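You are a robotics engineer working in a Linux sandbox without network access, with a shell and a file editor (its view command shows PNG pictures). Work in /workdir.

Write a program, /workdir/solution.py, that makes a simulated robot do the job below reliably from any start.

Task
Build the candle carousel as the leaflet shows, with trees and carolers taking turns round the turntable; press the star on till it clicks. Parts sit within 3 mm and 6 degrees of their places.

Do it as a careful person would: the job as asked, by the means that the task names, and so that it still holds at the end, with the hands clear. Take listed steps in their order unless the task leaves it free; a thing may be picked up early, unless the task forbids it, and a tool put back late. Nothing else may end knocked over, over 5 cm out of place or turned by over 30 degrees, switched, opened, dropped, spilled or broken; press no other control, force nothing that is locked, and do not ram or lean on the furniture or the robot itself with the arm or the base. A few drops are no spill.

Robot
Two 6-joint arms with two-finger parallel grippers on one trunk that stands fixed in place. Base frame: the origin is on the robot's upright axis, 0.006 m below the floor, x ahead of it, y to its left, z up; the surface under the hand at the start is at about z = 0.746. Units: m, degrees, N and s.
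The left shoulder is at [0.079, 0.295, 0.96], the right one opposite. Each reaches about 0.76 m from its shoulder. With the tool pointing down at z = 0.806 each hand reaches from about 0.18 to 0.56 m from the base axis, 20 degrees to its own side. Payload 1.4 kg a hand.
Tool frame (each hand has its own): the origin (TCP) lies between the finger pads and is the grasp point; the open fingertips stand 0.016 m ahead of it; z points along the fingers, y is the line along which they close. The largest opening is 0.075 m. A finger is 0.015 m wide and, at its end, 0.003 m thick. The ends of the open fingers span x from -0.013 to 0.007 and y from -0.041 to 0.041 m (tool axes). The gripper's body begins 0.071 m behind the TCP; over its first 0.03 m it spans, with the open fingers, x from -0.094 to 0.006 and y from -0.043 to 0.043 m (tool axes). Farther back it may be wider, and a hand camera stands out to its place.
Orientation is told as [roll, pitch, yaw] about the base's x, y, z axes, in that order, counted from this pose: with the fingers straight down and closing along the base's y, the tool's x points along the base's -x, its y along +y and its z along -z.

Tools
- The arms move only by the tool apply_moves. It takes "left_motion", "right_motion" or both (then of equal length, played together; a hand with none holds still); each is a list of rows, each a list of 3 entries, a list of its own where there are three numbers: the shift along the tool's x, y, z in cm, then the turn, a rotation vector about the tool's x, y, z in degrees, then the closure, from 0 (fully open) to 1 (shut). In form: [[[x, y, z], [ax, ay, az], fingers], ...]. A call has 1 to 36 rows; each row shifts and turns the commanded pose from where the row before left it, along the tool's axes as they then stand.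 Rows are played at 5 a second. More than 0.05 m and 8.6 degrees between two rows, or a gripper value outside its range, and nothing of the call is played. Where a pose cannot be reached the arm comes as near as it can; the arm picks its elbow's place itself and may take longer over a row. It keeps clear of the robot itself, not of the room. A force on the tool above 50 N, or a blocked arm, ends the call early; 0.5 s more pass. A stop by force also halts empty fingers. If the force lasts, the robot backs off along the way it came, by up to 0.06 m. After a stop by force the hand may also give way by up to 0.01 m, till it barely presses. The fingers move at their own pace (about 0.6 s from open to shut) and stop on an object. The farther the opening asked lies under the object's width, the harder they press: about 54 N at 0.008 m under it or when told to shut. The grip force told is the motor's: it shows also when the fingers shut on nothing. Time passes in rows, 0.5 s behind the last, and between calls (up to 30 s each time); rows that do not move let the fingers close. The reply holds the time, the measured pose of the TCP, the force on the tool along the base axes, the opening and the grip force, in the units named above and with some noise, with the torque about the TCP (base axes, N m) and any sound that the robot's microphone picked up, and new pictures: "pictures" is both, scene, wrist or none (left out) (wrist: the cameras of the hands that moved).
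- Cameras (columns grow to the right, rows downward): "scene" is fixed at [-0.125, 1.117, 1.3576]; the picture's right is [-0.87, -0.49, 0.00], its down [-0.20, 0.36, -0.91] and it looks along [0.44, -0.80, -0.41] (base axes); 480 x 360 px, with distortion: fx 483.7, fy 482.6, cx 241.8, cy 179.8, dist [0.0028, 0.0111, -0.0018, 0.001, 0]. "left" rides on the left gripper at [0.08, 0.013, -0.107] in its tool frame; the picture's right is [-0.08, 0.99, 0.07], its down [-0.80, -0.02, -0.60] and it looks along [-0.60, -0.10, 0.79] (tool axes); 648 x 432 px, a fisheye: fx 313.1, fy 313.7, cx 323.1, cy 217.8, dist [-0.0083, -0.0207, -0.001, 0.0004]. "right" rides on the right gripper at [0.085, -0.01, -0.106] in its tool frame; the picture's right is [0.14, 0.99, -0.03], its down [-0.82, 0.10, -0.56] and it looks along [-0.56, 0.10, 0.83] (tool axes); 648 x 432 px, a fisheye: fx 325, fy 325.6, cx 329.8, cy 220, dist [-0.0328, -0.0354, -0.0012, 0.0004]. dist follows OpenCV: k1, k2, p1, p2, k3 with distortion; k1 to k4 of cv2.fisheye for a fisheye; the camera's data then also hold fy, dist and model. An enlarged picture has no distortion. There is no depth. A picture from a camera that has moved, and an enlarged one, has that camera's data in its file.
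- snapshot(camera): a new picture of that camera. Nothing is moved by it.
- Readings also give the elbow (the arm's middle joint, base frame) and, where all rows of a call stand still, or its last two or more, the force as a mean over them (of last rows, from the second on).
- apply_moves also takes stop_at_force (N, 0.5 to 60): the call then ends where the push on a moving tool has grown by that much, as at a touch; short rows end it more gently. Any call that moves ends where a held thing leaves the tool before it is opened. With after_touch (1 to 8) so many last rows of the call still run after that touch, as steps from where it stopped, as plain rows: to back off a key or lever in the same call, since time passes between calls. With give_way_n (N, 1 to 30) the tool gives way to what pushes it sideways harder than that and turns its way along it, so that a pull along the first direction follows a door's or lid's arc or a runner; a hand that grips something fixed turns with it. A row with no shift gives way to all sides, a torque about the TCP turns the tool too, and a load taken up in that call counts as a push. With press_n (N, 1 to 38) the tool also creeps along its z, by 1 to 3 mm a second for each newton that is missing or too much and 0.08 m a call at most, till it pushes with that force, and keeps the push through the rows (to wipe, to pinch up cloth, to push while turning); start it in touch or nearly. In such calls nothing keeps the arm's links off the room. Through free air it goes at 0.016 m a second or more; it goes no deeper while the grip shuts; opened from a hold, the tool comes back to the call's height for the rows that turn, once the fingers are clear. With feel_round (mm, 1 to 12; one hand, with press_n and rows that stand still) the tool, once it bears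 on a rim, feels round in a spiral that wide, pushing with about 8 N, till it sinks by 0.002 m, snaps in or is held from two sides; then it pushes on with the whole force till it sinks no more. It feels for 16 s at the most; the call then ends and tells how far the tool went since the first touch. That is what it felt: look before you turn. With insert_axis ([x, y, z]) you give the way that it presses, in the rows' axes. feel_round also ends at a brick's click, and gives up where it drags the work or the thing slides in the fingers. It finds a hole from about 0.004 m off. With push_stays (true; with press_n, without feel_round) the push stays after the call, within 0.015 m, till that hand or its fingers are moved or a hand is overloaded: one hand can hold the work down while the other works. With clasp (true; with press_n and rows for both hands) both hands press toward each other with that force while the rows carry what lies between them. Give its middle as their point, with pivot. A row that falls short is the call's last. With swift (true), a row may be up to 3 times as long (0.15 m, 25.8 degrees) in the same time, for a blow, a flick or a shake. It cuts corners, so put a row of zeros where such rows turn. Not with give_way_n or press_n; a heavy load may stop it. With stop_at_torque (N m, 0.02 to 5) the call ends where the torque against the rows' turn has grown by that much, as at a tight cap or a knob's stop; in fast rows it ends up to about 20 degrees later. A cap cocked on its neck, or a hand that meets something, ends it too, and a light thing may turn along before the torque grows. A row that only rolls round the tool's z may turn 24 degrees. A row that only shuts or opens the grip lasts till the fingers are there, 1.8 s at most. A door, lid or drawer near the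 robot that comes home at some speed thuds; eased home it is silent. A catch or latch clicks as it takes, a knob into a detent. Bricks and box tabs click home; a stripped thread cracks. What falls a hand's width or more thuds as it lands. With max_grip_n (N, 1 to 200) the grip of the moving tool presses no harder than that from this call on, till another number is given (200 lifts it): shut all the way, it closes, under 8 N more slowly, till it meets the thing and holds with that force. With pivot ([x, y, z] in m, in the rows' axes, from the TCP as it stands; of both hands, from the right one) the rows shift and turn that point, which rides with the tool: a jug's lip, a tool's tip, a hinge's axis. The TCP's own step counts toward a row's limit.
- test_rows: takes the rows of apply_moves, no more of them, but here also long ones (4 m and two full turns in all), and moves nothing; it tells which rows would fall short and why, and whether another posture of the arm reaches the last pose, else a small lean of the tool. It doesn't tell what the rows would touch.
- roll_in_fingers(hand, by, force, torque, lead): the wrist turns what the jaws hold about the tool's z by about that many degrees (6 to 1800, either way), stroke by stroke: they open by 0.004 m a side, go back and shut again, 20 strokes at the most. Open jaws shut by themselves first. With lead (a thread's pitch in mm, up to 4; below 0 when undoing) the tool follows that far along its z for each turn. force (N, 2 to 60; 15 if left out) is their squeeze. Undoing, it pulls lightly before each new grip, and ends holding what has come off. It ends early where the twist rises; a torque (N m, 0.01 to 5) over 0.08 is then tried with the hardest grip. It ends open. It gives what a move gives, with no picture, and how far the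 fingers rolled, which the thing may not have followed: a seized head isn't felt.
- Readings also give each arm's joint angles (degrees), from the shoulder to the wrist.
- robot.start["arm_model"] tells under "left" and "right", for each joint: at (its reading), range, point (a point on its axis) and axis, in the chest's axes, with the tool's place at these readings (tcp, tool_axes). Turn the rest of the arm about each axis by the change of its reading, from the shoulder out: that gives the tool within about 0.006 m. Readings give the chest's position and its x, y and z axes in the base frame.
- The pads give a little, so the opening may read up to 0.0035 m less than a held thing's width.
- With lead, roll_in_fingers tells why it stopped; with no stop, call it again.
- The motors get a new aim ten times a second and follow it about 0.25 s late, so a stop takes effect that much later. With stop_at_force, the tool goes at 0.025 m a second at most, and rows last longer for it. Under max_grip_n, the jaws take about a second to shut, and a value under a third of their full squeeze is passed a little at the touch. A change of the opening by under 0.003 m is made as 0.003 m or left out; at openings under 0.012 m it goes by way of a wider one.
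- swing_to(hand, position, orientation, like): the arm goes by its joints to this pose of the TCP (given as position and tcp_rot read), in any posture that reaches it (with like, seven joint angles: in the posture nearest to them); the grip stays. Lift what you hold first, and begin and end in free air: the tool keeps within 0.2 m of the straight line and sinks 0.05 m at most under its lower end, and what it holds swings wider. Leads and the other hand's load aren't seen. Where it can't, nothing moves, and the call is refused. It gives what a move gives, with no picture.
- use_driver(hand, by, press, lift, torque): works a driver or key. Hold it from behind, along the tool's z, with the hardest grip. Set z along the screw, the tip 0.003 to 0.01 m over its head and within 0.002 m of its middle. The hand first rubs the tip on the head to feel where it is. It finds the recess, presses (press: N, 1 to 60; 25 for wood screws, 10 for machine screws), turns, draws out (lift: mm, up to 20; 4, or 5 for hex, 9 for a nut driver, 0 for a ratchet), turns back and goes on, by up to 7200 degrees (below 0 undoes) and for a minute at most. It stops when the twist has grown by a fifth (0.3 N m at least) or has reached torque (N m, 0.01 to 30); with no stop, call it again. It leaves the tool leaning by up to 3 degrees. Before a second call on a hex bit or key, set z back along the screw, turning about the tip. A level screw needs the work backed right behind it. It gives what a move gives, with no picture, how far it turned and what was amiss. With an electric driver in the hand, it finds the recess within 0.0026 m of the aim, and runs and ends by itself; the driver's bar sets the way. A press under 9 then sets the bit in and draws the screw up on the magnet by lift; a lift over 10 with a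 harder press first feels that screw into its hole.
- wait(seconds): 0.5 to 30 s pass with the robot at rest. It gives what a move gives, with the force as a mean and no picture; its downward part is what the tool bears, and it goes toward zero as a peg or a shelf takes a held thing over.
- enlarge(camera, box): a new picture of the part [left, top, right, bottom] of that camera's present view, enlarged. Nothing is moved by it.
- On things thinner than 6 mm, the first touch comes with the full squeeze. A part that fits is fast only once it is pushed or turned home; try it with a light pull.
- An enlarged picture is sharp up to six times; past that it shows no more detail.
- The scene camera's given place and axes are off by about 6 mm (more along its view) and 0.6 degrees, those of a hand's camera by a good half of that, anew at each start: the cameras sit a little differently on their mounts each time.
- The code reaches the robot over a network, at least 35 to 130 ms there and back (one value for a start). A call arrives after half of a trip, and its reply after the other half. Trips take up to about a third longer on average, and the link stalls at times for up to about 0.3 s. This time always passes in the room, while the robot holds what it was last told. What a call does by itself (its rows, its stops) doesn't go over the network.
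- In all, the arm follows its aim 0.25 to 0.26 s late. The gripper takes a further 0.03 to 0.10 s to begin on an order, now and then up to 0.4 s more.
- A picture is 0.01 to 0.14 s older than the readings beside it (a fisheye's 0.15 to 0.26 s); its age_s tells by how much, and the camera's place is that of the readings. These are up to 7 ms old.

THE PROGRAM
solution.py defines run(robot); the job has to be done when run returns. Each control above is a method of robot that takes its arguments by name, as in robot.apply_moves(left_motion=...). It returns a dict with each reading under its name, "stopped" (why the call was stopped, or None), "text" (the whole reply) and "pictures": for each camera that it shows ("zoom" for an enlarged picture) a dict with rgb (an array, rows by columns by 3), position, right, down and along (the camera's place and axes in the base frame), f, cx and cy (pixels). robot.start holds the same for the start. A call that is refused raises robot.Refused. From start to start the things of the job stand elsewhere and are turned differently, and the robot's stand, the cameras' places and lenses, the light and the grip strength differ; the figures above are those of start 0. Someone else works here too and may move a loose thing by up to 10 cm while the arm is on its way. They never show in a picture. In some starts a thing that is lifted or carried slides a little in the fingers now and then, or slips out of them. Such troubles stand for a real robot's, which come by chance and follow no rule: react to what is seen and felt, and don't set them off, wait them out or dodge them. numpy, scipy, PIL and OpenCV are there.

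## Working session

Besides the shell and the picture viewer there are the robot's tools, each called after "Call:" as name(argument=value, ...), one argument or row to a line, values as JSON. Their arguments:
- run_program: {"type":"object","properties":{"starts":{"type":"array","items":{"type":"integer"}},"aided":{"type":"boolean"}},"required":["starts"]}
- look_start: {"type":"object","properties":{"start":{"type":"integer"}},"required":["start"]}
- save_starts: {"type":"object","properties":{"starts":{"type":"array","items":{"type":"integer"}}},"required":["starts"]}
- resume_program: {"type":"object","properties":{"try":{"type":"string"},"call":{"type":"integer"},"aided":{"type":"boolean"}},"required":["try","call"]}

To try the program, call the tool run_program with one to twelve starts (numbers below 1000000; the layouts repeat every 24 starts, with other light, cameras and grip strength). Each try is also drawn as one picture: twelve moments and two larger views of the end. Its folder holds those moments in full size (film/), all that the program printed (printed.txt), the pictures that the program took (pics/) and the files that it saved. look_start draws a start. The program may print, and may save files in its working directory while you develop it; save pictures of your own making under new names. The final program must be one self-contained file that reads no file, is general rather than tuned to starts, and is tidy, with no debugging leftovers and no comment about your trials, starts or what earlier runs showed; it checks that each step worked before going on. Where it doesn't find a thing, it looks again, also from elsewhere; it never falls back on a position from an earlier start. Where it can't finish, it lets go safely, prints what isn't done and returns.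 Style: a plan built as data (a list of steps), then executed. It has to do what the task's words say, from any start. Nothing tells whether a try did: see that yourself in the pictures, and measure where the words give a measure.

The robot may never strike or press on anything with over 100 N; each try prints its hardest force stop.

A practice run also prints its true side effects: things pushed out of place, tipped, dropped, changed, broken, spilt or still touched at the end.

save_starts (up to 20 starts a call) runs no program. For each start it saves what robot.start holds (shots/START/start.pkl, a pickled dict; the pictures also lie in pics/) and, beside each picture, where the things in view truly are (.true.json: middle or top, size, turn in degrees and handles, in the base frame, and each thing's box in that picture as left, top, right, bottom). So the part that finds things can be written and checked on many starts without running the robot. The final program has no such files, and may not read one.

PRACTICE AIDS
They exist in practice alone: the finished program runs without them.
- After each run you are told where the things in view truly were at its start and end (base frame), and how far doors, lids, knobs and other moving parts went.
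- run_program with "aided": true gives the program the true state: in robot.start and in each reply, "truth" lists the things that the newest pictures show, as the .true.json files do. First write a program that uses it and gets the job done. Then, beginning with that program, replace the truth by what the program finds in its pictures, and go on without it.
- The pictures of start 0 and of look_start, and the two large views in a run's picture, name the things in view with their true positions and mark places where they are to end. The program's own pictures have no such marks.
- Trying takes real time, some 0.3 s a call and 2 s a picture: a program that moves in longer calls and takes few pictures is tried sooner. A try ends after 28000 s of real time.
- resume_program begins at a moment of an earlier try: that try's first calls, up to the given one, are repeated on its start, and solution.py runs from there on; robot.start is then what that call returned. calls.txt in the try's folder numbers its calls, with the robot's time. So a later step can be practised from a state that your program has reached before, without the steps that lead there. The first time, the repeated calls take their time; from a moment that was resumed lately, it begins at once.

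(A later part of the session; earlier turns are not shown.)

```bash
cd /workdir && sed -n 1,290p src/j_handling.py
```

```text
# ---------------------------------------------------------------- handling the parts

HOVER = 22
AWKWARD = 6.0


@dataclass(eq=False)
class Seat:
    """Where a part belongs: at a place (mm) on another one.

    gates: the heights (mm) over it at which the part meets a hole or pin; period: the turn between the ways round
    that are right; lean: by how much the part may lean there.
    """
    kind: Kind
    on: Kind
    at: np.ndarray
    gates: tuple
    period: float = 0.0
    lean: float = 6 * DEG


@dataclass
class Move:
    """A way to take a part to a goal, with what it was planned for; grip is the tool's pose in the part's frame."""
    cost: float = np.inf
    arm: Arm = None
    part: Body = None
    grips: Grips = None
    goal: np.ndarray = None
    rise: float = 0.0
    spacing: float = 0.0
    grip: np.ndarray = None


def cheapest(moves):
    return min(moves, key=lambda move: move.cost, default=Move())


def levelling(part):
    """The spin that makes the y axis of a lying part level."""
    return spun(wrap(np.arctan2(part.world[2, 1], part.world[2, 0]), np.pi) * lies(part.world))


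def play_of(part):
    """The leeway of a part in its seat."""
    shift, lean = {TURNTABLE: (0.4, 1), SPINDLE: (0.6, 0.5), FAN: (0.8, 2), CROSS: (0.7, 0.4)}.get(part.kind, (0.5, 1))
    spin = 0 if not part.kind.period else 0.7 if part.kind is CROSS else 4
    return leeway(part, shift * MM, np.array([lean, lean, spin]) * DEG)


class Builder(Bench):
    """Picks up parts and puts them in their seats."""

    def __init__(self, robot):
        super().__init__(robot)
        self.tried = []

    def bearer(self, seat):
        return next(thing for thing in self.built() if thing.kind is seat.on)

    def pose_of(self, seat):
        return pose(self.bearer(seat).point(seat.at), self.base.world[:3, :3])

    def plan_move(self, arm, part, grips, goal, rise=35 * MM, spacing=360 * DEG, near=None):
        """The best way for an arm to take a part to a pose, or to one spun from it by a multiple of spacing."""
        space, alike, level = self.space(arm, [part], alone=True), spins_apart(spacing), levelling(part)
        there = grips.costs_at(space, goal @ level, rise)[:, alike]
        costs, tools = grips.costs + there.min(2), part.world @ level @ grips.tools
        costs = costs + grips.costs_at(space, part.world @ level, 40 * MM, np.isfinite(costs))
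        for hand, tool in self.tried[:None if near is None else -1]:
            costs += 3 * (hand == arm.hand) * ramp(np.abs((tools - tool) * [1, 1, 1, 15]).max((-1, -2)), 0.7, 0)
        if near is not None:
            costs += 1.5 * np.minimum(np.abs((tools - near)[..., :3, :3]).max((-1, -2)), 0.6)
        style, spin = np.unravel_index(costs.argmin(), costs.shape)
        goal = goal @ spun(SPINS[alike[spin, there[style, spin].argmin()]] - SPINS[spin])
        return Move(costs[style, spin], arm, part, grips, goal, rise, spacing, level @ grips.tools[style, spin])

    def approach(self, move):
        """Bring the open hand round a part, looking on the way; gives the move as it is then."""
        def room(depths):
            """How far the fingers stay from the other things and the robot, at these depths behind the grip."""
            balls, tools = finger_balls(round(opening / MM)), tool @ pose(np.outer(depths, -UP))
            others = Space(arm, 0, [thing for thing in self.things if thing is not part])
            return min(*others.gaps(place(tools, balls[:, :3]), balls[:, 3]),
                       *Space(arm, 0, [SHELF]).clearance(arm.solve(tools)[0], opening))

        arm, part, too_dear = move.arm, move.part, move.cost + BRUSH_COST
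        opening, stand_off = move.grips.width + FINGER_ROOM, move.grips.hold.stand_off
        self.tried.append((arm.hand, part.world @ move.grip))
        for _ in range(3):
            tool = part.world @ move.grip
            arm.asked_opening = np.clip(opening + 2 * room([stand_off]) - 12 * MM, opening, WIDEST)
            self.travel_with_priority(arm, arm.solve(np.array([tool @ pose(-stand_off * UP), tool]))[0])
            self.look_at(arm, part)
            move = self.plan_move(arm, part, move.grips, move.goal, move.rise, move.spacing, near=tool)
            if move.cost > too_dear:
                raise Trouble(f"there is no room to grip the {part.kind.name}")
            change = twist_between(tool, part.world @ move.grip)
            if norm(change[:2]) < 18 * MM and norm(change[3:]) < 20 * DEG:
                break
        else:
            raise Trouble(f"no grip on the {part.kind.name} stays good")
        tool = part.world @ move.grip
        arm.asked_opening = opening + np.clip(room(np.arange(0, 50, 8) * MM) - 5 * MM, -3 * MM, 12 * MM)
        self.advance(move)
        return move

    def advance(self, move):
        """Take the hand straight to its grip. If the fingertips land early, a lying part is that much nearer."""
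        arm, part, stand_off = move.arm, move.part, move.grips.hold.stand_off
        nearer = unit(place(arm.tool.world, arm.mount[:3, 3]) - part.middle)
        for depth, tolerance in ((0.65 * stand_off, 1.5 * MM), (14 * MM, 1.5 * MM), (0, MM)):
            station = part.world @ move.grip @ pose(-depth * UP)
            arm.glide(station)
            first = twist_between(arm.tool.world, station)  # dev
            if lies(part.world) and not depth:
                shift = np.clip(arm.tool.position[2] - station[2, 3] - 1.5 * MM, 0, 8 * MM) * nearer
                part.world, station = shifted(part.world, shift), shifted(station, shift)
                if norm(shift) > 2 * MM:
                    arm.glide(station @ pose(-14 * MM * UP))
                    arm.home_in(station @ pose(-14 * MM * UP), tolerance=1.5 * MM, tries=2)
                    arm.glide(station)
            arm.home_in(station, tolerance=tolerance, tries=2)
            note(" approach", first / UNITS, twist_between(arm.tool.world, station) / UNITS, "open", arm.opening / MM)
            if arm.miss(station, (0, 0, 0)) > 5 * MM:
                arm.glide(part.world @ move.grip @ pose(-stand_off * UP))
                raise Trouble(f"the hand did not get to the {part.kind.name}")

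    def close_on(self, move):
        """Grip the part; if it is lying, the fingertips rest lightly on the top under it meanwhile."""
        arm, part, hold, width = move.arm, move.part, move.grips.hold, move.grips.width
        was = arm.tool.world  # dev
        arm.set_fingers(max(width - 12 * MM, 0), TOUCH * lies(part.world))
        note(" closed", arm.opening / MM, "of", width / MM, twist_between(was, arm.tool.world) / UNITS, arm.force)
        if not -7.5 * MM < arm.opening - width < 5 * MM or arm.opening < 1.5 * MM:
            self.let_go(arm, width)
            raise Trouble(f"the fingers missed the {part.kind.name}")
        part.ride_on(arm.tool)
        core = part.local @ pose(hold.heights[0] * MM * self.scale * UP) @ pitched(90 * DEG * hold.endwise)
        arm.held, axis = part, core[:3, 2]
        held_at = place(core, UP * (axis @ -core[:3, 3]))
        squared = pose(held_at * [1, 0, 1], turn_onto(axis, unit(axis * [1, 0, 1])))
        part.local = arm.grasp = squared @ pose(-held_at) @ part.local

    def let_go(self, arm, width, stand_off=Hold.stand_off):
        """Open the fingers a little and draw them back."""
        if arm.held:
            arm.held.ride_on(None)
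            arm.held = None
        arm.set_fingers(width + FINGER_ROOM)
        arm.glide(arm.tool.world @ pose(-stand_off * UP), 0.08)

    def tool_for(self, arm, goal):
        return goal @ inverse(arm.held.local)

    def pick_up(self, move):
        move = self.approach(move)
        self.close_on(move)
        move.arm.glide(shifted(move.arm.tool.world, 42 * MM * UP), 0.07)
        return move

    def watch(self, worker, poses):
        """Have the other hand's camera look from aside at the held part's coming poses; tells whether it can."""
        def rate(outlook, _):
            way, own = outlook.camera.position - middle, place(tools[0], worker.mount[:3, 3]) - middle
            crossing = abs(np.cross(unit(way * [1, 1, 0]), unit(own * [1, 1, 0]))[2])
            seen = np.split(outlook.shows(np.concatenate(groups), blockers), np.cumsum([len(g) for g in groups[:-1]]))
            foot, whole, base = (each.mean() for each in seen)
            sight = 4 * (foot + whole) * (0.4 + 0.6 * crossing) + 3 * base
            return sight - 4 * norm(way) - 2 * abs(unit(way)[2] - 0.55)

        part, tools = worker.held, self.tool_for(worker, poses)
        middle = (2 * poses[:, :3, 3].mean(0) + self.base.position) / 3 + 15 * MM * UP
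        groups = [place(poses, ring_of(5, 0.009)).reshape(-1, 3), place(poses, part.skeleton()[:16]).reshape(-1, 3),
                  self.base.point(np.r_[SOCKETS, CUPS, octagon(100)] + 33 * UP)]
        postures = worker.solve(np.r_[tools, tools[-1:] @ pose(-Hold.stand_off * UP)])[0]
        blockers = [thing for thing in self.things if thing.kind in KIT and thing is not part]
        blockers.append(worker.bulk(postures[0]))
        with suppress(NoWay):
            self.take_view(self.other(worker), middle, (0.21, 0.27, 0.34, 0.42), rate, worker.sweep(postures))
            return True
        return False

    def sight_build(self, arms, focus):
        """Pictures from these hands of the build round some points; the hands' places are learnt from them."""
        for seat, part in self.seated.items():
            ideal = turned_like(self.pose_of(seat), part.world, 0)
            part.world = nudged(part.world, 0.3 * twist_between(part.world, ideal) * (part.kind is not STAR))
        built, pictures = self.built(), []
        marks = np.concatenate([place(thing.world, thing.skeleton()) for thing in built])
        for arm in arms:
            seen = marks[arm.outlook(arm.tool).shows(marks, [self.other(arm).bulk()])]
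            if len(seen) > 8:
                nearest = seen[np.argsort(norm(seen - focus.mean(0)))[:max(70, len(marks) // 2)]]
                pictures.append(self.picture(arm, np.r_[focus, nearest]))
        before = [arm.tool.world for arm in self.arms]  # dev
        loose = {picture.camera.parent: leeway(picture.camera.parent, 3 * MM, 0.7 * DEG) for picture in pictures}
        loose.update({thing: play_of(thing) for thing in built[1:]})
        fit = Fit(pictures, built, loose, self.things)
        for picture in pictures:
            fit.seek(picture, built, 14 * MM)
        fit.settle(4 * MM, 3 * MM, 2 * MM, 1.2 * MM, 0.8 * MM)
        note("  build", len(pictures), fit.support(*built), [twist_between(b, a.tool.world) / UNITS for a, b in zip(self.arms, before)])
        if pictures and fit.support(*built) < 0.35:
            fit.undo()
            raise Trouble("the base is not where it was")
        for arm in arms:
            arm.trust_tool()
        return fit

    def sight_load(self, arm):
        """See how the held part sits in the fingers and over the build."""
        part, trials = arm.held, []
        wobble, axis = (3 * DEG, heading(0.0)) if part.kind is STAR else (0.7 * DEG, UP)
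        pictures = self.sight_build([arm, self.other(arm)], part.hull()).pictures
        if not any(picture.camera.parent is arm.tool for picture in pictures):
            fit = Fit(pictures, [part], {arm.tool: leeway(arm.tool, 4 * MM, 0.5 * DEG)}, self.things)
            for picture in pictures:
                fit.seek(picture, [part], 12 * MM).settle(4 * MM, 3 * MM, 2 * MM, MM)
            arm.trust_tool()
            pictures.insert(0, self.picture(arm, part.hull()))
        was = part.local  # dev
        slips = itertools.product((0, -8, 8, -17, 17, -28, 28), (0, -8, 8, -16, 16) if part.kind.period else (0,))
        pivot = part.kind.holds[0].heights[0] * MM * UP
        for (swing, spin), reach in [((0, 0), 6 * MM)] + [(slip, 16 * MM) for slip in sorted(slips, key=norm)[:25]]:
            part.local = pitched(swing * DEG) @ arm.grasp @ pose(pivot, turn(spin * DEG * axis)) @ pose(-pivot)
            twists = leeway(part, (reach / 3, 0.6 * MM, reach / 3), (wobble, 4.4 * reach, wobble),
                            arm.tool.position, arm.tool.world[:3, :3])
            if part.kind.period:
                twists = np.c_[twists, leeway(part, 0, (0, 0, 4 * DEG))]
            fit = Fit(pictures, [part], {part: twists}, self.things)
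            for picture in pictures:
                fit.seek(picture, [part], reach)
            fit.settle(4 * MM, 3 * MM, 2 * MM, 1.4 * MM, MM, 0.7 * MM)
            doubt = 0.04 * bool(trials) + 0.3 * max(lean_of(inverse(arm.grasp) @ part.local) - 4 * DEG, 0)
            trials.append((fit.support(part) - doubt, part.local))
            if trials[-1][0] > 0.42 + 0.4 * part.kind.contrast:
                break
        support, part.local = max(trials, key=lambda trial: trial[0])
        note("  load", [t[0] for t in trials], twist_between(was, part.local) / UNITS)
        if support < 0.65 * part.kind.contrast:
            part.local = arm.grasp
            raise Trouble(f"the {part.kind.name} is not seen in the fingers")
        if norm(place(part.local, part.corners) - place(arm.grasp, part.corners)).max() > 5 * MM:
            arm.grasp = part.local

    def key_points(self, part):
        """Points of a held part, in the tool's frame, that have to be in the right place."""
        radius = {CROSS: 50, BASE: 40, STAR: 0}.get(part.kind, 12 * bool(part.kind.period))
        return place(part.local, np.r_[ring_of(4, radius), [30 * UP]] * MM)

    def bring(self, arm, goal, tolerance=MM, tries=3, speed=0.05):
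        """Take the held part straight to a pose."""
        if arm.solve(self.tool_for(arm, goal))[1] < -0.05:
            raise NoWay(f"the {arm.held.kind.name} sits too far askew in the fingers")
        arm.glide(self.tool_for(arm, goal), speed)
        first = twist_between(arm.held.world, goal)  # dev
        arm.home_in(self.tool_for(arm, goal), self.key_points(arm.held), tolerance, tries)
        note(" bring", first / UNITS, twist_between(arm.held.world, goal) / UNITS, arm.force)

    def line_up(self, arm, goal):
        """Bring the held part to the pose that goal() gives, and look till it is seen there."""
        for _ in range(4):
            self.bring(arm, goal())
            self.sight_load(arm)
            note(" lined up", twist_between(arm.held.world, goal()) / UNITS)
            if arm.miss(self.tool_for(arm, goal()), self.key_points(arm.held)) < 1.6 * MM:
                return

    def pass_gate(self, arm, over, gate, stop):
        """Lower the held part through a hole's mouth to the height stop, circling more widely at each try."""
        for radius in (0, 1.5 * MM, 2.5 * MM, 2.5 * MM, 3.5 * MM):
            self.line_up(arm, lambda: over(gate + 5))
            heights = np.r_[np.linspace(gate + 2, gate - 3, 13 if radius else 2), np.linspace(gate - 5, stop, 4)]
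            wrist = forward(arm.hand, arm.joints)[3, :3, 3] - arm.held.position
            aside = radius * heading(1.25 * np.arange(len(heights))) + 2.5 * MM * unit(wrist) * [1, 1, 0]
            poses = shifted(np.array([over(height) for height in heights]), aside * (heights > gate - 5)[:, None])
            arm.follow([arm.solve(self.tool_for(arm, poses))[0]], [0.018 if radius else 0.025])
            self.sight_load(arm)
            note(" home", radius / MM, twist_between(arm.held.world, over(max(stop, 0))) / UNITS)
            off = arm.held.position - over(gate)[:3, 3]
            if off[2] < -2.2 * MM - min(norm(off[:2]), 2.5 * MM):
                return
            self.bring(arm, over(gate + 10), tries=0)
        self.bring(arm, shifted(arm.held.world, 15 * MM * UP), tries=0)
        raise Trouble(f"the {arm.held.kind.name} did not go in")

    def insert(self, move, seat):
```

```bash
cd /workdir && sed -n 290,560p src/j_handling.py; cat src/k_plan.py
```

```text
    def insert(self, move, seat):
        """Carry the held part over its seat, line it up by sight, and lower it till it is home."""
        def over(height):
            return pose(self.pose_of(seat)[:3, 3] + height * MM * self.scale * UP, move.goal[:3, :3])

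        arm = move.arm
        poses = np.array([over(seat.gates[0] + HOVER), over(seat.gates[-1])])
        watched = self.watch(arm, poses)
        self.sight_build([self.other(arm)] * watched, poses[:, :3, 3])
        if self.travel_with_priority(arm, arm.solve(self.tool_for(arm, poses))[0]) or not watched:
            self.watch(arm, poses)
        self.sight_load(arm)
        for gate in seat.gates:
            self.pass_gate(arm, over, gate, -2 if gate == seat.gates[-1] else gate - 14)
        self.let_go(arm, move.grips.width)

    def is_seen_seated(self, seat, part):
        """Whether the hands' cameras show a part in its seat; a fit far from it has to be clearly better to count."""
        pictures, trials = self.sight_build(self.arms, part.hull()).pictures, []
        angles = np.array([3, 3, 4 * bool(part.kind.period)]) * DEG
        for shift, sought in ((0.4 * MM, []), (3 * MM, pictures)):
            fit = Fit(pictures, [part], {part: leeway(part, shift, angles)}, self.things)
            for picture in sought:
                fit.seek(picture, [part], 9 * MM)
            fit.settle(3 * MM, 2 * MM, 1.4 * MM, MM, 0.7 * MM)
            trials.append((fit.support(part) - 0.06 * bool(trials), part.world))
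            fit.undo()
        support, seen = max(trials, key=lambda trial: trial[0])
        off = twist_between(turned_like(self.pose_of(seat), seen, seat.period), seen)
        note("SEATED", part.kind.name, off / UNITS, [t[0] for t in trials], "at", self.base.own(seen[:3, 3]) / MM)
        in_place = norm(off[:2]) < 3 * MM and off[2] < 3.5 * MM and norm(off[3:5]) < seat.lean
        if in_place and support > 0.65 * part.kind.contrast:
            part.world = seen
            return True
        return False

    def check_seated(self, seat, part):
        """See that a part that has been let go is in its seat; in doubt, look from elsewhere too."""
        part.ride_on(None)
        self.seated.pop(seat, None)
        views = [arm.outlook(arm.tool) for arm in self.arms]
        while not self.is_seen_seated(seat, part):
            if len(views) > 3:
                raise Trouble(f"the {part.kind.name} does not sit in its place")
            note("SECOND LOOK")
            self.look_closer(part, views)
        part.ride_on(self.bearer(seat))
        self.seated[seat] = part

    def move_to_seat(self, parts, seat):
        moves = []
        for arm, part, (rank, hold) in itertools.product(self.arms, parts, enumerate(seat.kind.holds)):
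            if not hold.endwise:
                grips, rise = grips_for(seat.kind, hold, self.scale), (seat.gates[0] + HOVER) * MM
                move = self.plan_move(arm, part, grips, self.pose_of(seat), rise, seat.period)
                moves.append(replace(move, cost=move.cost + 1.5 * rank))
        return cheapest(moves)

    def next_move(self, seats):
        """The seat to fill next and the move that fills it: strays on the base go first, far seats, and easy moves."""
        parts = [part for part in self.loose() if any(part.kind is seat.kind for seat in seats)]
        if not parts:
            raise Trouble(f"the {seats[0].kind.name} was not found")
        parts = [part for part in parts if norm((part.middle - self.base.position)[:2]) < 0.11] or parts
        seats, options = [seat for seat in seats if any(part.kind is seat.kind for part in parts)], []
        for seat in sorted(seats, key=lambda each: -norm(self.pose_of(each)[:3, 3] - SHOULDER["left"])):
            options.append((seat, self.move_to_seat([part for part in parts if part.kind is seat.kind], seat)))
            if options[-1][1].cost < AWKWARD:
                break
        return min(options, key=lambda option: option[1].cost)

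    def fill(self, *seats):
        """Put a part in each of these seats."""
        for _ in range(3 * len(seats) + 1):
            empty = [seat for seat in seats if seat not in self.seated]
            if not empty:
                return
            seat, move = self.next_move(empty)
            checkpoint(self)
            detour = self.plan_detour(move.part, seat) if move.cost > AWKWARD else Move()
            if detour.cost < move.cost:
                note("STAGE", seat.kind.name, detour.arm.hand, detour.cost, "for", move.cost, "hold", detour.grips.hold.heights)
                detour = self.pick_up(detour)
                self.put_down(detour.arm, detour.goal @ detour.grip @ detour.part.local, detour.grips.width)
                continue
            if move.cost == np.inf:
                break
            note("MOVE", seat.kind.name, seat.at, move.arm.hand, move.cost, "tilt", np.arccos(-move.grip[2, 2]) / DEG, move.grips.hold.heights)
            move = self.pick_up(move)
            self.insert(move, seat)
            move.part.world = turned_like(self.pose_of(seat), move.part.world, 0)
            self.check_seated(seat, move.part)
            self.tried = []
        raise Trouble(f"no hand can take the {seat.kind.name} to its place")

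    def handy_place(self):
        """The free place for the base that is best for both hands to work at."""
        spots = place(self.base.world, np.c_[tuple(grid(np.arange(-17, 1) * 0.01, np.arange(-12, 13) * 0.005, [0]))])
        left, right = (norm((spots - SHOULDER[hand])[:, :2]) for hand in HANDS)
        costs = np.maximum(np.minimum(left, right), 0.43) + 0.5 * np.maximum(left, 0.47)
        parts = np.concatenate([place(thing.world, thing.skeleton()) for thing in self.things[1:]])
        for points, weight in ((self.boards, 0.001), (parts, 0.03)):
            points = np.c_[points[:, :2], np.full(len(points), self.table + 5 * MM)]
            for k, shift in enumerate(spots - self.base.position):
                gaps = self.base.solids[0].distance(self.base.own(points - shift))
                costs[k] += weight * (ramp(gaps, 22 * MM, 0) ** 2).sum()
        shifts = spots - self.base.position
        return shifts[np.argmin(costs + 0.1 * norm(shifts) + 0.02 * (norm(shifts) > MM))]

    def set_out_base(self):
        """Lift the base by its bearing to where both hands reach all of it."""
        shift = np.zeros(3) if self.seated else self.handy_place()
        note("BASE", self.base.position * 1000, shift / MM)
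        if norm(shift) < MM:
            return
        checkpoint(self)
        goal, grips = shifted(self.base.world, shift), grips_for(BASE, BASE.holds[0], self.scale)
        move = cheapest(self.plan_move(arm, self.base, grips, goal) for arm in self.arms)
        if move.cost == np.inf:
            raise Trouble("no hand can take the base")
        arm = move.arm
        note("MOVE base", arm.hand, move.cost, "tilt", np.arccos(-move.grip[2, 2]) / DEG)
        move = self.approach(move)
        start = self.base.world
        self.close_on(move)
        arm.bear(BASE_WEIGHT * UP, self.base.position)
        self.bring(arm, shifted(start, 12 * MM * UP), 3 * MM, 1, 0.03)
        self.bring(arm, shifted(goal, 12 * MM * UP), tries=0)
        self.bring(arm, shifted(goal, -3 * MM * UP), tries=0, speed=0.02)
        self.let_go(arm, grips.width)
        self.find_base_again()
        note("BASE at", twist_between(goal, self.base.world) / UNITS)

    def inspect(self):
        """See from two sides whether the parts are still in their seats, and forget those that are not."""
        middle = np.mean([thing.middle for thing in self.built()], 0)
        for arm in self.arms:
            with suppress(NoWay):
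                self.view_from_elsewhere(arm, middle, [])
        fit = self.sight_build(self.arms, np.concatenate([thing.hull() for thing in self.built()]))
        note("INSPECT", [(part.kind.name, fit.support(part), fit.misses(part)) for part in self.seated.values()])
        gone = [part for part in self.seated.values() if fit.misses(part)]
        for seat, part in list(self.seated.items()):
            if part in gone or part.parent in gone:
                gone.append(self.seated.pop(seat))
                part.ride_on(None)
        return not gone

    def empty_hands(self):
        for arm in self.arms:
            if arm.held and arm.opening > arm.asked_opening + 2 * MM:
                self.set_down(arm)
            elif arm.held:
                arm.held.ride_on(None)
                arm.held.world = shifted(arm.held.world, (self.table - arm.held.hull()[:, 2].min()) * UP)
                arm.held = None
        for arm in self.arms * 2:
            with suppress(NoWay):
                self.stand_by(arm)

    def locate_base(self):
        """Find the base; when it has been found before, see also what is still on it."""
        if not self.calibrated:
            return self.get_bearings()
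        self.keep_out[1:] = [Body(None, ROUND_THE_BASE, local=self.base.world)]
        self.find_base_again()
        if self.seated:
            self.inspect()

    def free_spots(self, radius):
        """Places on the bare table or on the rack's board with so much room round them."""
        spots = self.spots(0.03)
        spots = spots[(np.abs(place(inverse(self.zone), spots)[:, :2] + (0.06, 0)) < (0.15, 0.49)).all(1)]
        spots = spots[cdist(spots, self.boards).min(1) > radius]
        for rack in (thing for thing in self.things if thing.kind is RACK):
            spots = np.r_[spots, rack.point(np.c_[tuple(grid((-60, -30), (-70, -35, 0), (6,)))])]
        others = Space(None, 0, [thing for thing in self.things if thing.parent is None] + [SHELF])
        gaps = others.gaps(spots[:, None] + np.r_[ring_of(12, radius), ring_of(6, radius / 2)] + 11 * MM * UP, 0.0)
        return spots[gaps > 9 * MM]

    def resting(self, part, spot, rotation):
        lowest = (part.corners * part.scale @ rotation.swapaxes(-1, -2))[..., 2].min(-1, keepdims=True)
        return pose(spot - lowest * UP - rotation @ part.own(part.middle) * part.scale * [1, 1, 0], rotation)

    def put_down(self, arm, goal, width):
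        """Leave the held part at a pose on a level top."""
        tools = self.tool_for(arm, np.array([shifted(goal, 35 * MM * UP), goal]))
        self.travel_with_priority(arm, arm.solve(tools)[0])
        self.bring(arm, shifted(goal, 8 * MM * UP), 2 * MM, 2)
        self.bring(arm, shifted(goal, -7 * MM * UP), 3 * MM, 0, 0.025)
        self.let_go(arm, width)

    def set_down(self, arm):
        """Leave the held part wherever there is room: standing, else lying, else as the hand can bring it down."""
        part = arm.held
        if part is self.base:
            return self.let_go(arm, arm.opening)
        facing, sizes = spun(-np.arctan2(-part.local[1, 0], part.local[1, 1])), np.ptp(part.corners, axis=0)
        shares = (0, 1, 0.85, 0.7, 0.5, 0.3)[int(part.kind is SPINDLE):] if part.kind.fallen else (0,)
        attitudes = [pitched(np.unique([share, -share]) * part.kind.fallen) @ facing for share in shares]
        attitudes.append(hand_pose((0, 0, 0), 0.0, np.radians([-25, 0, 25])) @ part.local)
        for leans, margin in itertools.product(attitudes, (0.03, 0.005)):
            spots = self.free_spots(margin + (sizes.max() / 2 if len(leans) > 1 else sizes[:2].max() / 2 + 0.02))
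            goals = self.resting(part, spots[:, None], (spun(SPINS)[:, None] @ leans).reshape(-1, 4, 4)[:, :3, :3])
            joints, room = arm.solve(self.tool_for(arm, goals))
            goals, joints = goals[room > 0.15], joints[room > 0.15]
            if len(goals):
                gaps = self.space(arm, alone=True).clearance(joints, arm.opening + FINGER_ROOM, 10 * MM, top=self.table)
                costs = travel_time(joints, arm.joints) - 0.3 * gaps / MM
                for goal in goals[gaps > 0][np.argsort(costs[gaps > 0])[:24:8]]:
                    with suppress(NoWay):
                        return self.put_down(arm, goal, arm.opening)
        raise Trouble(f"there is no place to leave the {part.kind.name}")

    def plan_detour(self, part, seat):
        """A move that lays a part down anew, where it is easier to take to its seat; its cost is that of both moves."""
        spots = self.free_spots(0.015 + np.ptp(part.corners, axis=0).max() / 2)
        spots = spots[peaks(spots, -norm(spots[:, :2] - (0.36, 0.15)), 0.07, 6)]
        index, seconds = self.things.index(part), []
        for spot, frame in itertools.product(spots, spun(SPINS[::2]) @ part.world):
            there = Body(part.kind, part.solids, self.scale, self.resting(part, spot, frame[:3, :3]))
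            self.things[index] = there
            seconds.append(self.move_to_seat([there], seat))
        self.things[index], best = part, Move()
        for rank, second in enumerate(sorted(seconds, key=lambda move: move.cost)):
            for arm, hold in itertools.product(self.arms, part.kind.holds):
                if second.cost + (2 if rank < 12 else 20) < best.cost:
                    first = self.plan_move(arm, part, grips_for(part.kind, hold, self.scale), second.part.world)
                    best = cheapest([best, replace(first, cost=first.cost + hold.endwise + second.cost)])
        return best

    def are_filled(self, *seats):
        return all(seat in self.seated for seat in seats)

    def has_clicked(self, seat):
        return seat in self.seated and any(word in arm.heard for arm in self.arms for word in ("click", "snap"))

    def press_star(self, seat):
        """Pinch the star from above, with the wrist over it, and push it straight down till it clicks."""
        if self.has_clicked(seat):
            return
        star, grips = self.seated[seat], Grips(STAR, PINCH, self.scale, range(-54, 35, 4))
        grips.costs += 600 * (place(grips.tools, WRIST[None])[..., 0, :2] ** 2).sum(-1)
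        move = cheapest(self.plan_move(arm, star, grips, star.world) for arm in self.arms)
        if move.cost == np.inf:
            raise Trouble("no hand can press the star")
        arm = move.arm
        checkpoint(self)
        note("PRESS", arm.hand, move.cost, "lever", norm(place(move.grip, WRIST)[:2]) / MM)
        move = self.approach(move)
        arm.set_fingers(0)
        note(" pinched", arm.opening / MM, arm.joints / DEG)
        rest = arm.tool.world
        for force in range(6, 39, 3):
            if arm.opening > 2 * MM and not self.has_clicked(seat):
                arm.bear(-force * UP, star.middle)
                arm.play([arm.motors_for(arm.solve(rest)[0])] * 3)
                note(" press", force, arm.force, twist_between(rest, arm.tool.world) / UNITS, arm.heard)
        arm.bear(0 * UP, star.middle)
        arm.play([arm.motors_for(arm.solve(shifted(rest, -2 * MM * UP))[0])] * 3)
        self.let_go(arm, grips.width + FINGER_ROOM, PINCH.stand_off)
        if not self.has_clicked(seat):
            self.check_seated(seat, star)

    def approve(self):
        if not self.inspect():
            raise Trouble("a part has left its seat")


# ---------------------------------------------------------------- the plan

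@dataclass
class Step:
    """A step of the job. Its action leaves out whatever is done already, so the plan can be gone through again.

    Both the action and the check, which tells whether the step's result stands, take the builder and the seats.
    """
    name: str
    action: Callable
    seats: Sequence = ()
    check: Callable = Builder.are_filled


TOP = Seat(STAR, FAN, 33 * UP, (7.8,), 45 * DEG, lean=15 * DEG)
PLAN = [
    Step("free the hands", Builder.empty_hands),
    Step("find the base", Builder.locate_base),
    Step("find the parts", Builder.take_stock),
    Step("set out the base", Builder.set_out_base),
    Step("set the turntable in the bearing", Builder.fill, [Seat(TURNTABLE, BASE, 18.6 * UP, (11.7,), 90 * DEG)]),
    Step("put carolers and trees on the pegs in turns", Builder.fill,
         [Seat(kind, TURNTABLE, peg + 18 * UP, (8,)) for kind, peg in zip((CAROLER, TREE) * 2, PEGS)]),
    Step("stand the pillars in the sockets", Builder.fill,
         [Seat(PILLAR, BASE, at + 18.2 * UP, (13.2,)) for at in SOCKETS]),
    Step("lay the cross on the pillars", Builder.fill, [Seat(CROSS, BASE, 132.8 * UP, (13.2,), 90 * DEG)]),
    Step("lower the spindle through the cross", Builder.fill, [Seat(SPINDLE, BASE, 36.9 * UP, (119.6, 23.7))]),
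    Step("stand the candles in the cups", Builder.fill, [Seat(CANDLE, BASE, at + 18.8 * UP, (12.7,)) for at in CUPS]),
    Step("put the fan on the spindle", Builder.fill, [Seat(FAN, SPINDLE, 140 * UP, (15.8,), 45 * DEG)]),
    Step("put the star on the fan", Builder.fill, [TOP]),
    Step("press the star on till it clicks", Builder.press_star, [TOP], Builder.has_clicked),
    Step("look the carousel over", Builder.approve),
    Step("take the hands clear", Builder.empty_hands),
]
FRUITLESS_ROUNDS = 6


def carry_out(builder, steps):
    """Do the steps in their order till one fails; tells whether all of them worked."""
    for step in steps:
        try:
            step.action(builder, *step.seats)
            if not step.check(builder, *step.seats):
                raise Trouble("it did not work")
        except Exception as mishap:
            print(f"Could not {step.name}: {mishap}.")
            note("TROUBLE", step.name, ":", mishap, "" if isinstance(mishap, Trouble) else "CRASH " + traceback.format_exc()[-900:])
            checkpoint(builder)
            return False
    return True


def run(robot):
    builder, fruitless, most_seated = Builder(robot), 0, 0
    builder = RESUMED or builder  # dev
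    while fruitless < FRUITLESS_ROUNDS:
        if carry_out(builder, PLAN):
            print("The carousel is built.")
            return
        fruitless = 0 if len(builder.seated) > most_seated else fruitless + 1
        most_seated = max(most_seated, len(builder.seated))
    carry_out(builder, PLAN[-1:])
    undone = [step.name for step in PLAN if not step.check(builder, *step.seats)]
    print(f"Not done: {'; '.join(undone) or 'the last look at the carousel'}.")
```

```bash
cd /workdir && cat src/d_kit.py; sed -n 1,120p src/e_pictures.py; cat dev/ck.py
```

```text
# ---------------------------------------------------------------- the kit (mm, at its nominal size)

@dataclass
class Mark:
    """A colour that shows at some spots of a part and not at others.

    A spot is x, y and z in the part, a step toward the eye and a step aside.
    """
    colour: str
    inside: np.ndarray
    outside: np.ndarray


def band(colour, radius, heights, plain=()):
    """A colour all round a turned part at these heights, but not beside it or at the plain heights."""
    beside = [(0, 0, z, 0, side * (radius + 5)) for z in heights for side in (-1, 1)]
    return Mark(colour, np.array([(0, 0, z, 0.9 * radius, side * radius) for z in heights for side in (-0.4, 0.4)]),
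                np.array(beside + [(0, 0, z, 0.9 * radius, 0) for z in plain]))


def patch(colour, inside, outside):
    return Mark(colour, *(np.pad(np.reshape(spots, (-1, 3)), ((0, 0), (0, 2))) for spots in (inside, outside)))


@dataclass(frozen=True)
class Hold:
    """A way to grip a part: at some heights on its axis, where it has a width.

    facings: the hand's spins (degrees) that fit, the best one first, where not all do; stand_off: from how far (m)
    the hand comes straight at it; endwise: whether the fingers close along the axis.
    """
    heights: tuple
    width: float
    facings: tuple = ()
    stand_off: float = 75 * MM
    endwise: bool = False


@dataclass(eq=False)
class Kind:
    """A kind of part.

    holds: the first one is the best for putting it in its seat; period: the turn after which it looks the same, if it
    is not round; fallen: its lean when it has fallen over; contrast: how strongly its edges show.
    """
    name: str
    solids: list
    marks: list
    holds: list
    period: float = 0.0
    fallen: float = 90 * DEG
    contrast: float = 0.48


def octagon(width):
    return ring_of(8, width / np.cos(22.5 * DEG), 22.5 * DEG)


SOCKETS, CUPS, PEGS = ring_of(4, 68, 45 * DEG), ring_of(4, 85), ring_of(4, 32.1)
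BASE = Kind(
    "base",
    [slab(octagon(103.25), 0.4, 14.3), slab(octagon(100), 14.3, 17),
     Turned([(12.83, 17), (12.83, 30.3), (6.77, 30.3), (5.44, 28.8), (5.44, 17, 0)])]
    + [Turned([(11.47, 17), (11.47, 31.4), (7.64, 31.4), (6.29, 29.9), (6.29, 17, 0)], at) for at in SOCKETS]
    + [Turned([(15.9, 17, 0), (15.9, 17.8), (10.39, 17.8), (10.39, 31.5), (8.36, 31.5), (7.48, 30), (7.48, 17, 0)], at)
       for at in CUPS],
    [patch("wood", np.r_[ring_of(4, 35), ring_of(8, 75)] + 17 * UP, ring_of(16, 128)),
     patch("red", np.r_[ring_of(12, 102), ring_of(12, 108, 0.26)] + 8 * UP, ring_of(6, 50) + 17 * UP)],
    [Hold((26, 29), 25.7)], period=90 * DEG, fallen=0)
TURNTABLE = Kind(
    "turntable",
    [Turned([(0, 0), (3.1, 0), (5, 2.4), (5, 12.5), (47.1, 12.5), (47.1, 16.9), (46.1, 18), (9.53, 18), (9.53, 42),
             (6.73, 42), (4.47, 39.8), (4.47, 18, 0)])]
    + [Turned([(3, 18.05), (3, 24.5), (1.65, 26), (0, 26)], at) for at in PEGS],
    [patch("white", np.r_[ring_of(8, 42), ring_of(4, 28, 45 * DEG)] + 18 * UP, ring_of(12, 57) + 15 * UP),
     patch("wood", [(0, 0, 24), (0, 0, 32), (0, 0, 39)], ring_of(8, 42) + 18 * UP)],
    [Hold((31, 35), 19)], period=90 * DEG, fallen=20 * DEG)
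TREE = Kind(
    "tree",
    [Turned([(3.53, 8, 0), (3.53, 1.46), (4.94, 0), (9.46, 0), (9.46, 16), (11.9, 16), (7.15, 29), (10.45, 29),
             (5.22, 42), (7.97, 42), (1.07, 55), (0, 55)])],
    [band("green", 8, (5, 12, 19, 26, 33, 43), (-7, 66))],
    [Hold((18, 22), 23.8), Hold((27.5,), 55, (90,), endwise=True)], fallen=96 * DEG, contrast=0.31)
CAROLER = Kind(
    "caroler",
    [Turned([(3.53, 8, 0), (3.53, 1.46), (4.94, 0), (10.55, 0), (10.55, 12), (10.55, 14.8), (10.55, 23), (5.53, 26.5),
             (7.9, 30, 0), (7.9, 36.1), (8.86, 36.1), (8.86, 38.1), (6.58, 38.1), (6.58, 50), (0, 50)])],
    [band("red", 10.5, (4, 8, 18, 21), (-7, 42)), patch("dark", [(0, 0, 43), (0, 0, 48)], [(0, 0, 64)])],
    [Hold((15, 19), 21.1), Hold((25,), 50, (90, 75, 105), endwise=True)], contrast=0.35)
PILLAR = Kind(
    "pillar",
    [Turned([(0, 0), (4.2, 0), (5.8, 2), (5.8, 14.3), (7.5, 14.3, 0), (8.46, 15.5), (8.46, 19.7), (8.46, 23.4),
             (8.46, 60.5), (8.46, 70), (8.46, 103.4), (8.46, 107.1), (8.46, 113.3), (7.5, 114.5), (4.1, 114.5),
             (4.1, 122, 0), (1.7, 127.7), (0, 127.7)])],
    [band("green", 8.5, (64, 67), (48, 52, 80, 84)), band("wood", 8.5, (22, 35, 50, 80, 92, 105), (65, 65))],
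    [Hold((70, 98), 16.9)], contrast=0.34)
CROSS = Kind(
    "cross",
    [Turned([(14, 0), (14, 23.7), (6.77, 23.7), (4.62, 21.75), (4.62, 0, 0)])]
    + [Turned([(4.85, 0, 0), (11.5, 0), (11.5, 6.6), (4.85, 6.6), (4.85, 0, 0)], at) for at in SOCKETS]
    + [box((8, 60), (-6.37, 6.37), (0, 6.3), spun(angle * DEG)) for angle in range(45, 360, 90)],
    [patch("red", np.concatenate([share * SOCKETS for share in (0.3, 0.6, 0.88, 1.1)]) + 6 * UP,
           np.r_[ring_of(4, 40), ring_of(4, 60), 1.3 * SOCKETS])],
    [Hold((16, 19), 28)], period=90 * DEG, fallen=0)
SPINDLE = Kind(
    "spindle",
    [Turned([(0, 0), (2.6, 0), (3.9, 1.8, 0), (3.9, 154, 0), (2.6, 155.8), (0, 155.8)])],
    [band("dark", 3.9, np.arange(42, 155, 10), (165, 170, 175))],
    [Hold((132, 142), 7.8)], contrast=0.55)
CANDLE = Kind(
    "candle",
    [Turned([(0, 0), (5.6, 0), (7.05, 2, 0), (7.05, 60.5, 0), (1.3, 68.9), (0, 68.9)])],
    [band("white", 7, (20, 29, 38, 47, 56, 62), (-7, 82))],
    [Hold((44, 54), 14.1)])
FAN = Kind(
    "fan",
    [Turned([(4.5, 14, 0), (4.5, 2.2), (6.7, 0), (13.9, 0), (13.9, 30.3), (12.43, 32), (2.79, 32), (2.79, 39.3),
             (1.48, 40.8), (0, 40.8)])]
    + [slab([(x, side * y) for x, y in ((12, 2.9), (82.9, 16), (87.6, 12.15)) for side in (-1, 1)], -0.85, 0.85,
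            spun(angle * DEG) @ pose(9.1 * UP, turn((23.7 * DEG, 0, 0)))) for angle in range(0, 360, 45)],
    [patch("wood", ring_of(6, 40) + 10 * UP, []),
     patch("spokes", np.concatenate([ring_of(40, radius, radius) for radius in (35, 48, 61, 74)]) + 10 * UP, [])],
    [Hold((22, 25), 27.8)], period=45 * DEG, fallen=0)
STAR = Kind(
    "star",
    [Turned([(3.25, 9, 0), (3.25, 1.37), (4.86, 0), (9.13, 0), (9.13, 13.56), (1.5, 13.56, 0), (1.5, 21, 0), (0, 21)])]
    + [slab([(0, 0), (15.9, 0), 7.08 * heading(36 * DEG), 7.08 * heading(-36 * DEG)], -2.77, 2.77,
            pose(27.4 * UP) @ pitched(-90 * DEG) @ spun(angle * DEG), (0, 4)) for angle in range(0, 360, 72)],
    [band("yellow", 9, (4, 10), (-7,)),
     patch("yellow", [(0, 0, 23), (0, 0, 33), (0, -6, 29), (0, 6, 29)], [(0, 0, 50)])],
    [Hold((30,), 29.5, (0, 15, 30, 150, 165)), Hold((9,), 22, (0, 15, 30, 150, 165)),
     Hold((6, 3), 18.3, (0, 15, 30, 150, 165)), Hold((21.6,), 42.5, (90, 75, 60, 105, 120), endwise=True)],
    period=180 * DEG, fallen=101 * DEG, contrast=0.26)
PINCH = Hold((33,), 5.5, (90,), 42 * MM)
RACK = Kind(
    "rack",
    [box((-111, 111), (-114.5, 114.5), (0, 6)), box((78, 106), (-110, 110), (6, 18.5)),
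     box((18, 46), (-110, 110), (6, 18)), box((-98, -70), (44, 72), (6, 35.5))],
    [patch("wood", np.c_[tuple(grid((-98, -35, 35, 98), (-100, -35, 35, 100), (6,)))],
           np.concatenate([ring_of(4, 125 / np.cos(angle), angle) for angle in (-0.65, -0.25, 0.25, 0.65)]))],
    [], fallen=0, contrast=0.4)
KIT = {FAN: 1, CROSS: 1, TURNTABLE: 1, PILLAR: 4, CANDLE: 4, SPINDLE: 1, TREE: 2, CAROLER: 2, STAR: 1}
BASE_WEIGHT = 4.0


# ---------------------------------------------------------------- pictures and model fitting

DIRECTIONS = 12
TABLE_HEIGHT = 0.74
TABLE_HUE = np.array([0.04, 0.47])


def camera_pose(data):
    axes = np.array([data["right"], data["down"], data["along"]], float).T
    return pose(data["position"], Rotation.from_matrix(axes).as_matrix())


def percent(shares):
    return np.rint(100 * shares).astype(np.uint8)


class Picture:
    """A camera's picture, with the frame of the camera that took it."""

    def __init__(self, data, camera, screens=()):
        self.rgb = np.asarray(data["rgb"])
        self.camera = camera
        self.size = np.array(self.rgb.shape[1::-1])
        self.focal = np.array([data["f"], data.get("fy", data["f"])])
        self.centre = np.array([data["cx"], data["cy"]])
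        self.lens = np.asarray(data["dist"]) if data.get("model") == "fisheye" else None
        self.screens = list(screens)
        self.cache = {}

    def _bent(self, angle):
        return angle * np.polyval(np.r_[self.lens[::-1], 1], angle ** 2)

    def pixels(self, points):
        local = place(inverse(self.camera.world), points)
        if self.lens is None:
            return self.centre + self.focal * local[..., :2] / np.maximum(local[..., 2:], 1e-4)
        angle = np.minimum(np.arctan2(norm(local[..., :2]), local[..., 2]), 1.35)
        return self.centre + self.focal * unit(local[..., :2]) * self._bent(angle)[..., None]

    def rays(self, pixels):
        flat = (np.asarray(pixels, float) - self.centre) / self.focal
        angle = np.arctan(norm(flat)) if self.lens is None else norm(flat)
        for _ in range(0 if self.lens is None else 8):
            angle = np.minimum(angle + norm(flat) - self._bent(angle), 1.5)
        local = np.concatenate([unit(flat) * np.sin(angle)[..., None], np.cos(angle)[..., None]], -1)
        return local @ self.camera.world[:3, :3].T

    def on_level(self, pixels, height):
        rays, eye = self.rays(pixels), self.camera.position
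        return eye + rays * (height - eye[2]) / np.minimum(rays[..., 2:], -0.05)

    def covers(self, points, margin=3):
        pixels = self.pixels(points)
        ahead = unit(points - self.camera.position) @ self.camera.world[:3, 2] > np.cos(56 * DEG)
        return ahead & ((pixels > margin) & (pixels < self.size - 1 - margin)).all(-1)

    def shows(self, points, bodies):
        seen = self.covers(points)
        for body in list(bodies) + self.screens:
            if seen.any():
                seen[seen] = ~body.hides(points[seen], self.camera.position)
        return seen

    def grain(self, point):
        """The length that one pixel covers at a point."""
        way = point - self.camera.position
        return (norm(way) if self.lens is not None else abs(way @ self.camera.world[:3, 2])) / self.focal[0]

    def level_for(self, length, point):
        """The coarsest level of the pyramid whose pixels cover no more than a length."""
        return int(np.clip(np.log2(length / self.grain(point)), 0, 3))

    def colours(self):
        """For each named colour, how many percent of it each pixel has; "free" marks those that no screen covers."""
        if "colours" not in self.cache:
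            pixels = np.stack(grid(np.arange(4, self.size[1], 8), np.arange(4, self.size[0], 8))[::-1], 1)
            free = self.shows(self.camera.position + 0.45 * self.rays(pixels), [])
            free = free.reshape(self.size[::-1] // 8).astype(np.float32)
            on_table = (np.abs(self.on_level(pixels, TABLE_HEIGHT)[:, :2] - (0.43, 0)) < (0.25, 0.5)).all(1)
            ground = free * on_table.reshape(free.shape)
            red, green, blue = cv2.split(np.log(cv2.GaussianBlur(self.rgb.astype(np.float32), (0, 0), 1.0) + 6))
            hues, table = np.stack([red - green, green - blue], -1), TABLE_HUE
            for _ in range(5):
                weights = ground * np.exp(-(norm(hues[4::8, 4::8] - table) / 0.08) ** 2) + 1e-9
                table = np.average(hues[4::8, 4::8], (0, 1), np.stack([weights] * 2, -1))
            warmth, yellow = np.moveaxis(hues - table, -1, 0)
            weights = ground + 0.02 * free + 1e-6
            around = np.divide(*(cv2.GaussianBlur(weights * each, (0, 0), 6) for each in (blue[4::8, 4::8], 1)))
            light = blue - cv2.resize(around, tuple(self.size))
            golden = (yellow - 0.5 * np.abs(warmth - 0.35)).clip(0) * ramp(warmth, 0.05, 0.2)
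            narrow, wide = (np.ones((int(share * self.focal[0]),) * 2, np.uint8) for share in (0.1, 0.17))
            backing = cv2.dilate(cv2.erode(cv2.GaussianBlur(golden, (0, 0), 3), narrow), wide)
            shares = {
                "green": ramp(warmth, -0.04, -0.28), "red": ramp(warmth, 0.42, 0.75),
                "wood": ramp(warmth, 0.05, 0.2) * ramp(warmth, 0.75, 0.55), "warm": ramp(warmth, 0.1, 0.2),
                "yellow": ramp(golden, 0, 0.75) * ramp(golden - backing, 0.03, 0.2),
                "white": ramp(light - yellow, 0, 0.8) * ramp(warmth, 0.5, 0.3),
                "dark": ramp(light + yellow, 0.1, -0.7) * ramp(warmth, -0.15, 0) * ramp(warmth, 0.75, 0.55),
                "unscreened": cv2.resize(cv2.erode(free, None), tuple(self.size))}
            self.cache["colours"] = {name: percent(share) for name, share in shares.items()}
            self.blank([])
        return self.cache["colours"]

    def blank(self, bodies):
        """Leave the colours of just these bodies out of later searches."""
        free = self.colours()["free"] = self.colours()["unscreened"].copy()
        for body in bodies:
            for corners in (place(body.world, solid.corners * body.scale) for solid in body.solids):
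                if self.covers(corners).any():
                    cv2.fillConvexPoly(free, cv2.convexHull(np.rint(self.pixels(corners)).astype(np.int32)), 0)

    def sample(self, colour, points):
        """How much of a colour the points show, and whether they are in sight.

        The colour "spokes" stands for edges that run toward the middle of the points.
        """
        pixels = self.pixels(points)
        columns, rows = np.moveaxis(np.clip(np.rint(pixels), 0, self.size - 1).astype(int), -1, 0)
from viz import *
class R: pass
def at(run,n,calls):
    """state at checkpoint n, and the pictures of these calls as seen from the arms in that state"""
    B=restore(run,n,R()); L=read_log(run); P=[]
    for i in calls:
        _,k,rep,*_=L[i]; a=B.arms[k['camera']=='right']; d=list(rep['pictures'].values())[0]; d=dict(d,rgb=cv2.imread(d['file'])[...,::-1].copy())
        o=B.other(a); P.append(Picture(d,Frame(a.mount,a.tool),[gripper(a.tool,a.opening),SHELF,o.bulk(),gripper(o.tool,o.opening)]))
    return B,P
def replay(run,n,until=None):
    import load
    r=Replay.__new__(Replay); r.log=read_log(run); r.n=n; r.t=0; r.until=until or len(r.log)-1
    load._L.robot=r; return restore(run,n,r),r
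def pictures_of(B,run,a,b):
    """pictures of calls a..b, with the arms as read then"""
    L=read_log(run); P=[]
    for i in range(max(1,a-3),b+1):
        n,k,rep,*_=L[i]
        if n=='apply_moves':
            for arm in B.arms: arm.read(rep)
        elif i>=a:
            arm=B.arms[k['camera']=='right']; d=list(rep['pictures'].values())[0]; d=dict(d,rgb=cv2.imread(d['file'])[...,::-1].copy())
            o=B.other(arm); P.append(Picture(d,Frame(arm.mount,arm.tool),[gripper(arm.tool,arm.opening),SHELF,o.bulk(),gripper(o.tool,o.opening)])); P[-1].call=i
    return P
```

```bash
cd /workdir && ls runs 2>/dev/null | tail -8; ls; cat dev/s.sh; cat dev/pics.py; cat dev/t_scr.py | head -60
```

```text
034_start137
034_start152
noway
scr_026_start56
scr_028_start64
scr_028_start67
scr_028_start68
scr_028_start71
dev
frozen
pics
runs
shots
solution.py
src
start0
#!/bin/sh
# s.sh run from to : notes in a range ; s.sh run : headlines
if [ -z "$2" ]; then grep -v '^[0-9]* t[0-9]*  ' /workdir/runs/$1*/notes.txt | grep -v ' look \| SEATED \| MOVE ' | cut -c1-200; else awk -v a=$2 -v b=$3 '($1+0>=a && $1+0<=b) || !($1+0>0)' /workdir/runs/$1/notes.txt | cut -c1-${4:-170}; fi
from viz import *
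# usage: pics.py RUN width cols call call ...
L=read_log(sys.argv[1]); ims=[]; lab=[]
for a in sys.argv[4:]:
    rng=range(int(a.split('-')[0]),int(a.split('-')[-1])+1)
    for i in rng:
        if i>=len(L): break
        r=L[i][2]
        for c,d in ({} if isinstance(r,str) else r['pictures']).items():
            im=cv2.imread(d['file'])[...,::-1].astype(np.float32); g=min(2.5,210/np.percentile(im,98))
            ims.append(np.clip(im*g,0,255).astype(np.uint8)); lab.append(f"{i} {L[i][1].get('camera')}")
sheet(ims,int(sys.argv[3]),int(sys.argv[2]),labels=lab)
from ck import *
import load,re
load._L.f=open('/dev/null','w')
for f in sorted(glob.glob('/workdir/runs/scr_*/ck_*'))[int(sys.argv[1])::2]:
    run,n=f.split('/')[-2],int(f.split('_')[-1][:-4])
    r=Replay.__new__(Replay); r.log=read_log(run[4:]); r.n=n; r.t=0; r.until=9999; load._L.robot=r
    B=restore(run,n,r); part,arm=B.case; m=part.middle; w=part.world
    old=[l for l in open(f'/workdir/runs/{run[4:]}/notes.txt') if l.startswith(f'{n+1} ') and 'scrut' in l][0].split('merit')[1].split()[:2]
    s=B.fit_closely(arm,part,18*MM); print(run[-2:],n,part.kind.name,(m/MM).round(),'merit/old',*old,'new %.2f'%s,'shift %.0f turn %.0f'%(norm(part.middle-m)/MM,norm(twist_between(w,part.world)[3:])/DEG),'OK'*bool(s+.3*float(old[0])>.47+.75*part.kind.contrast))
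```

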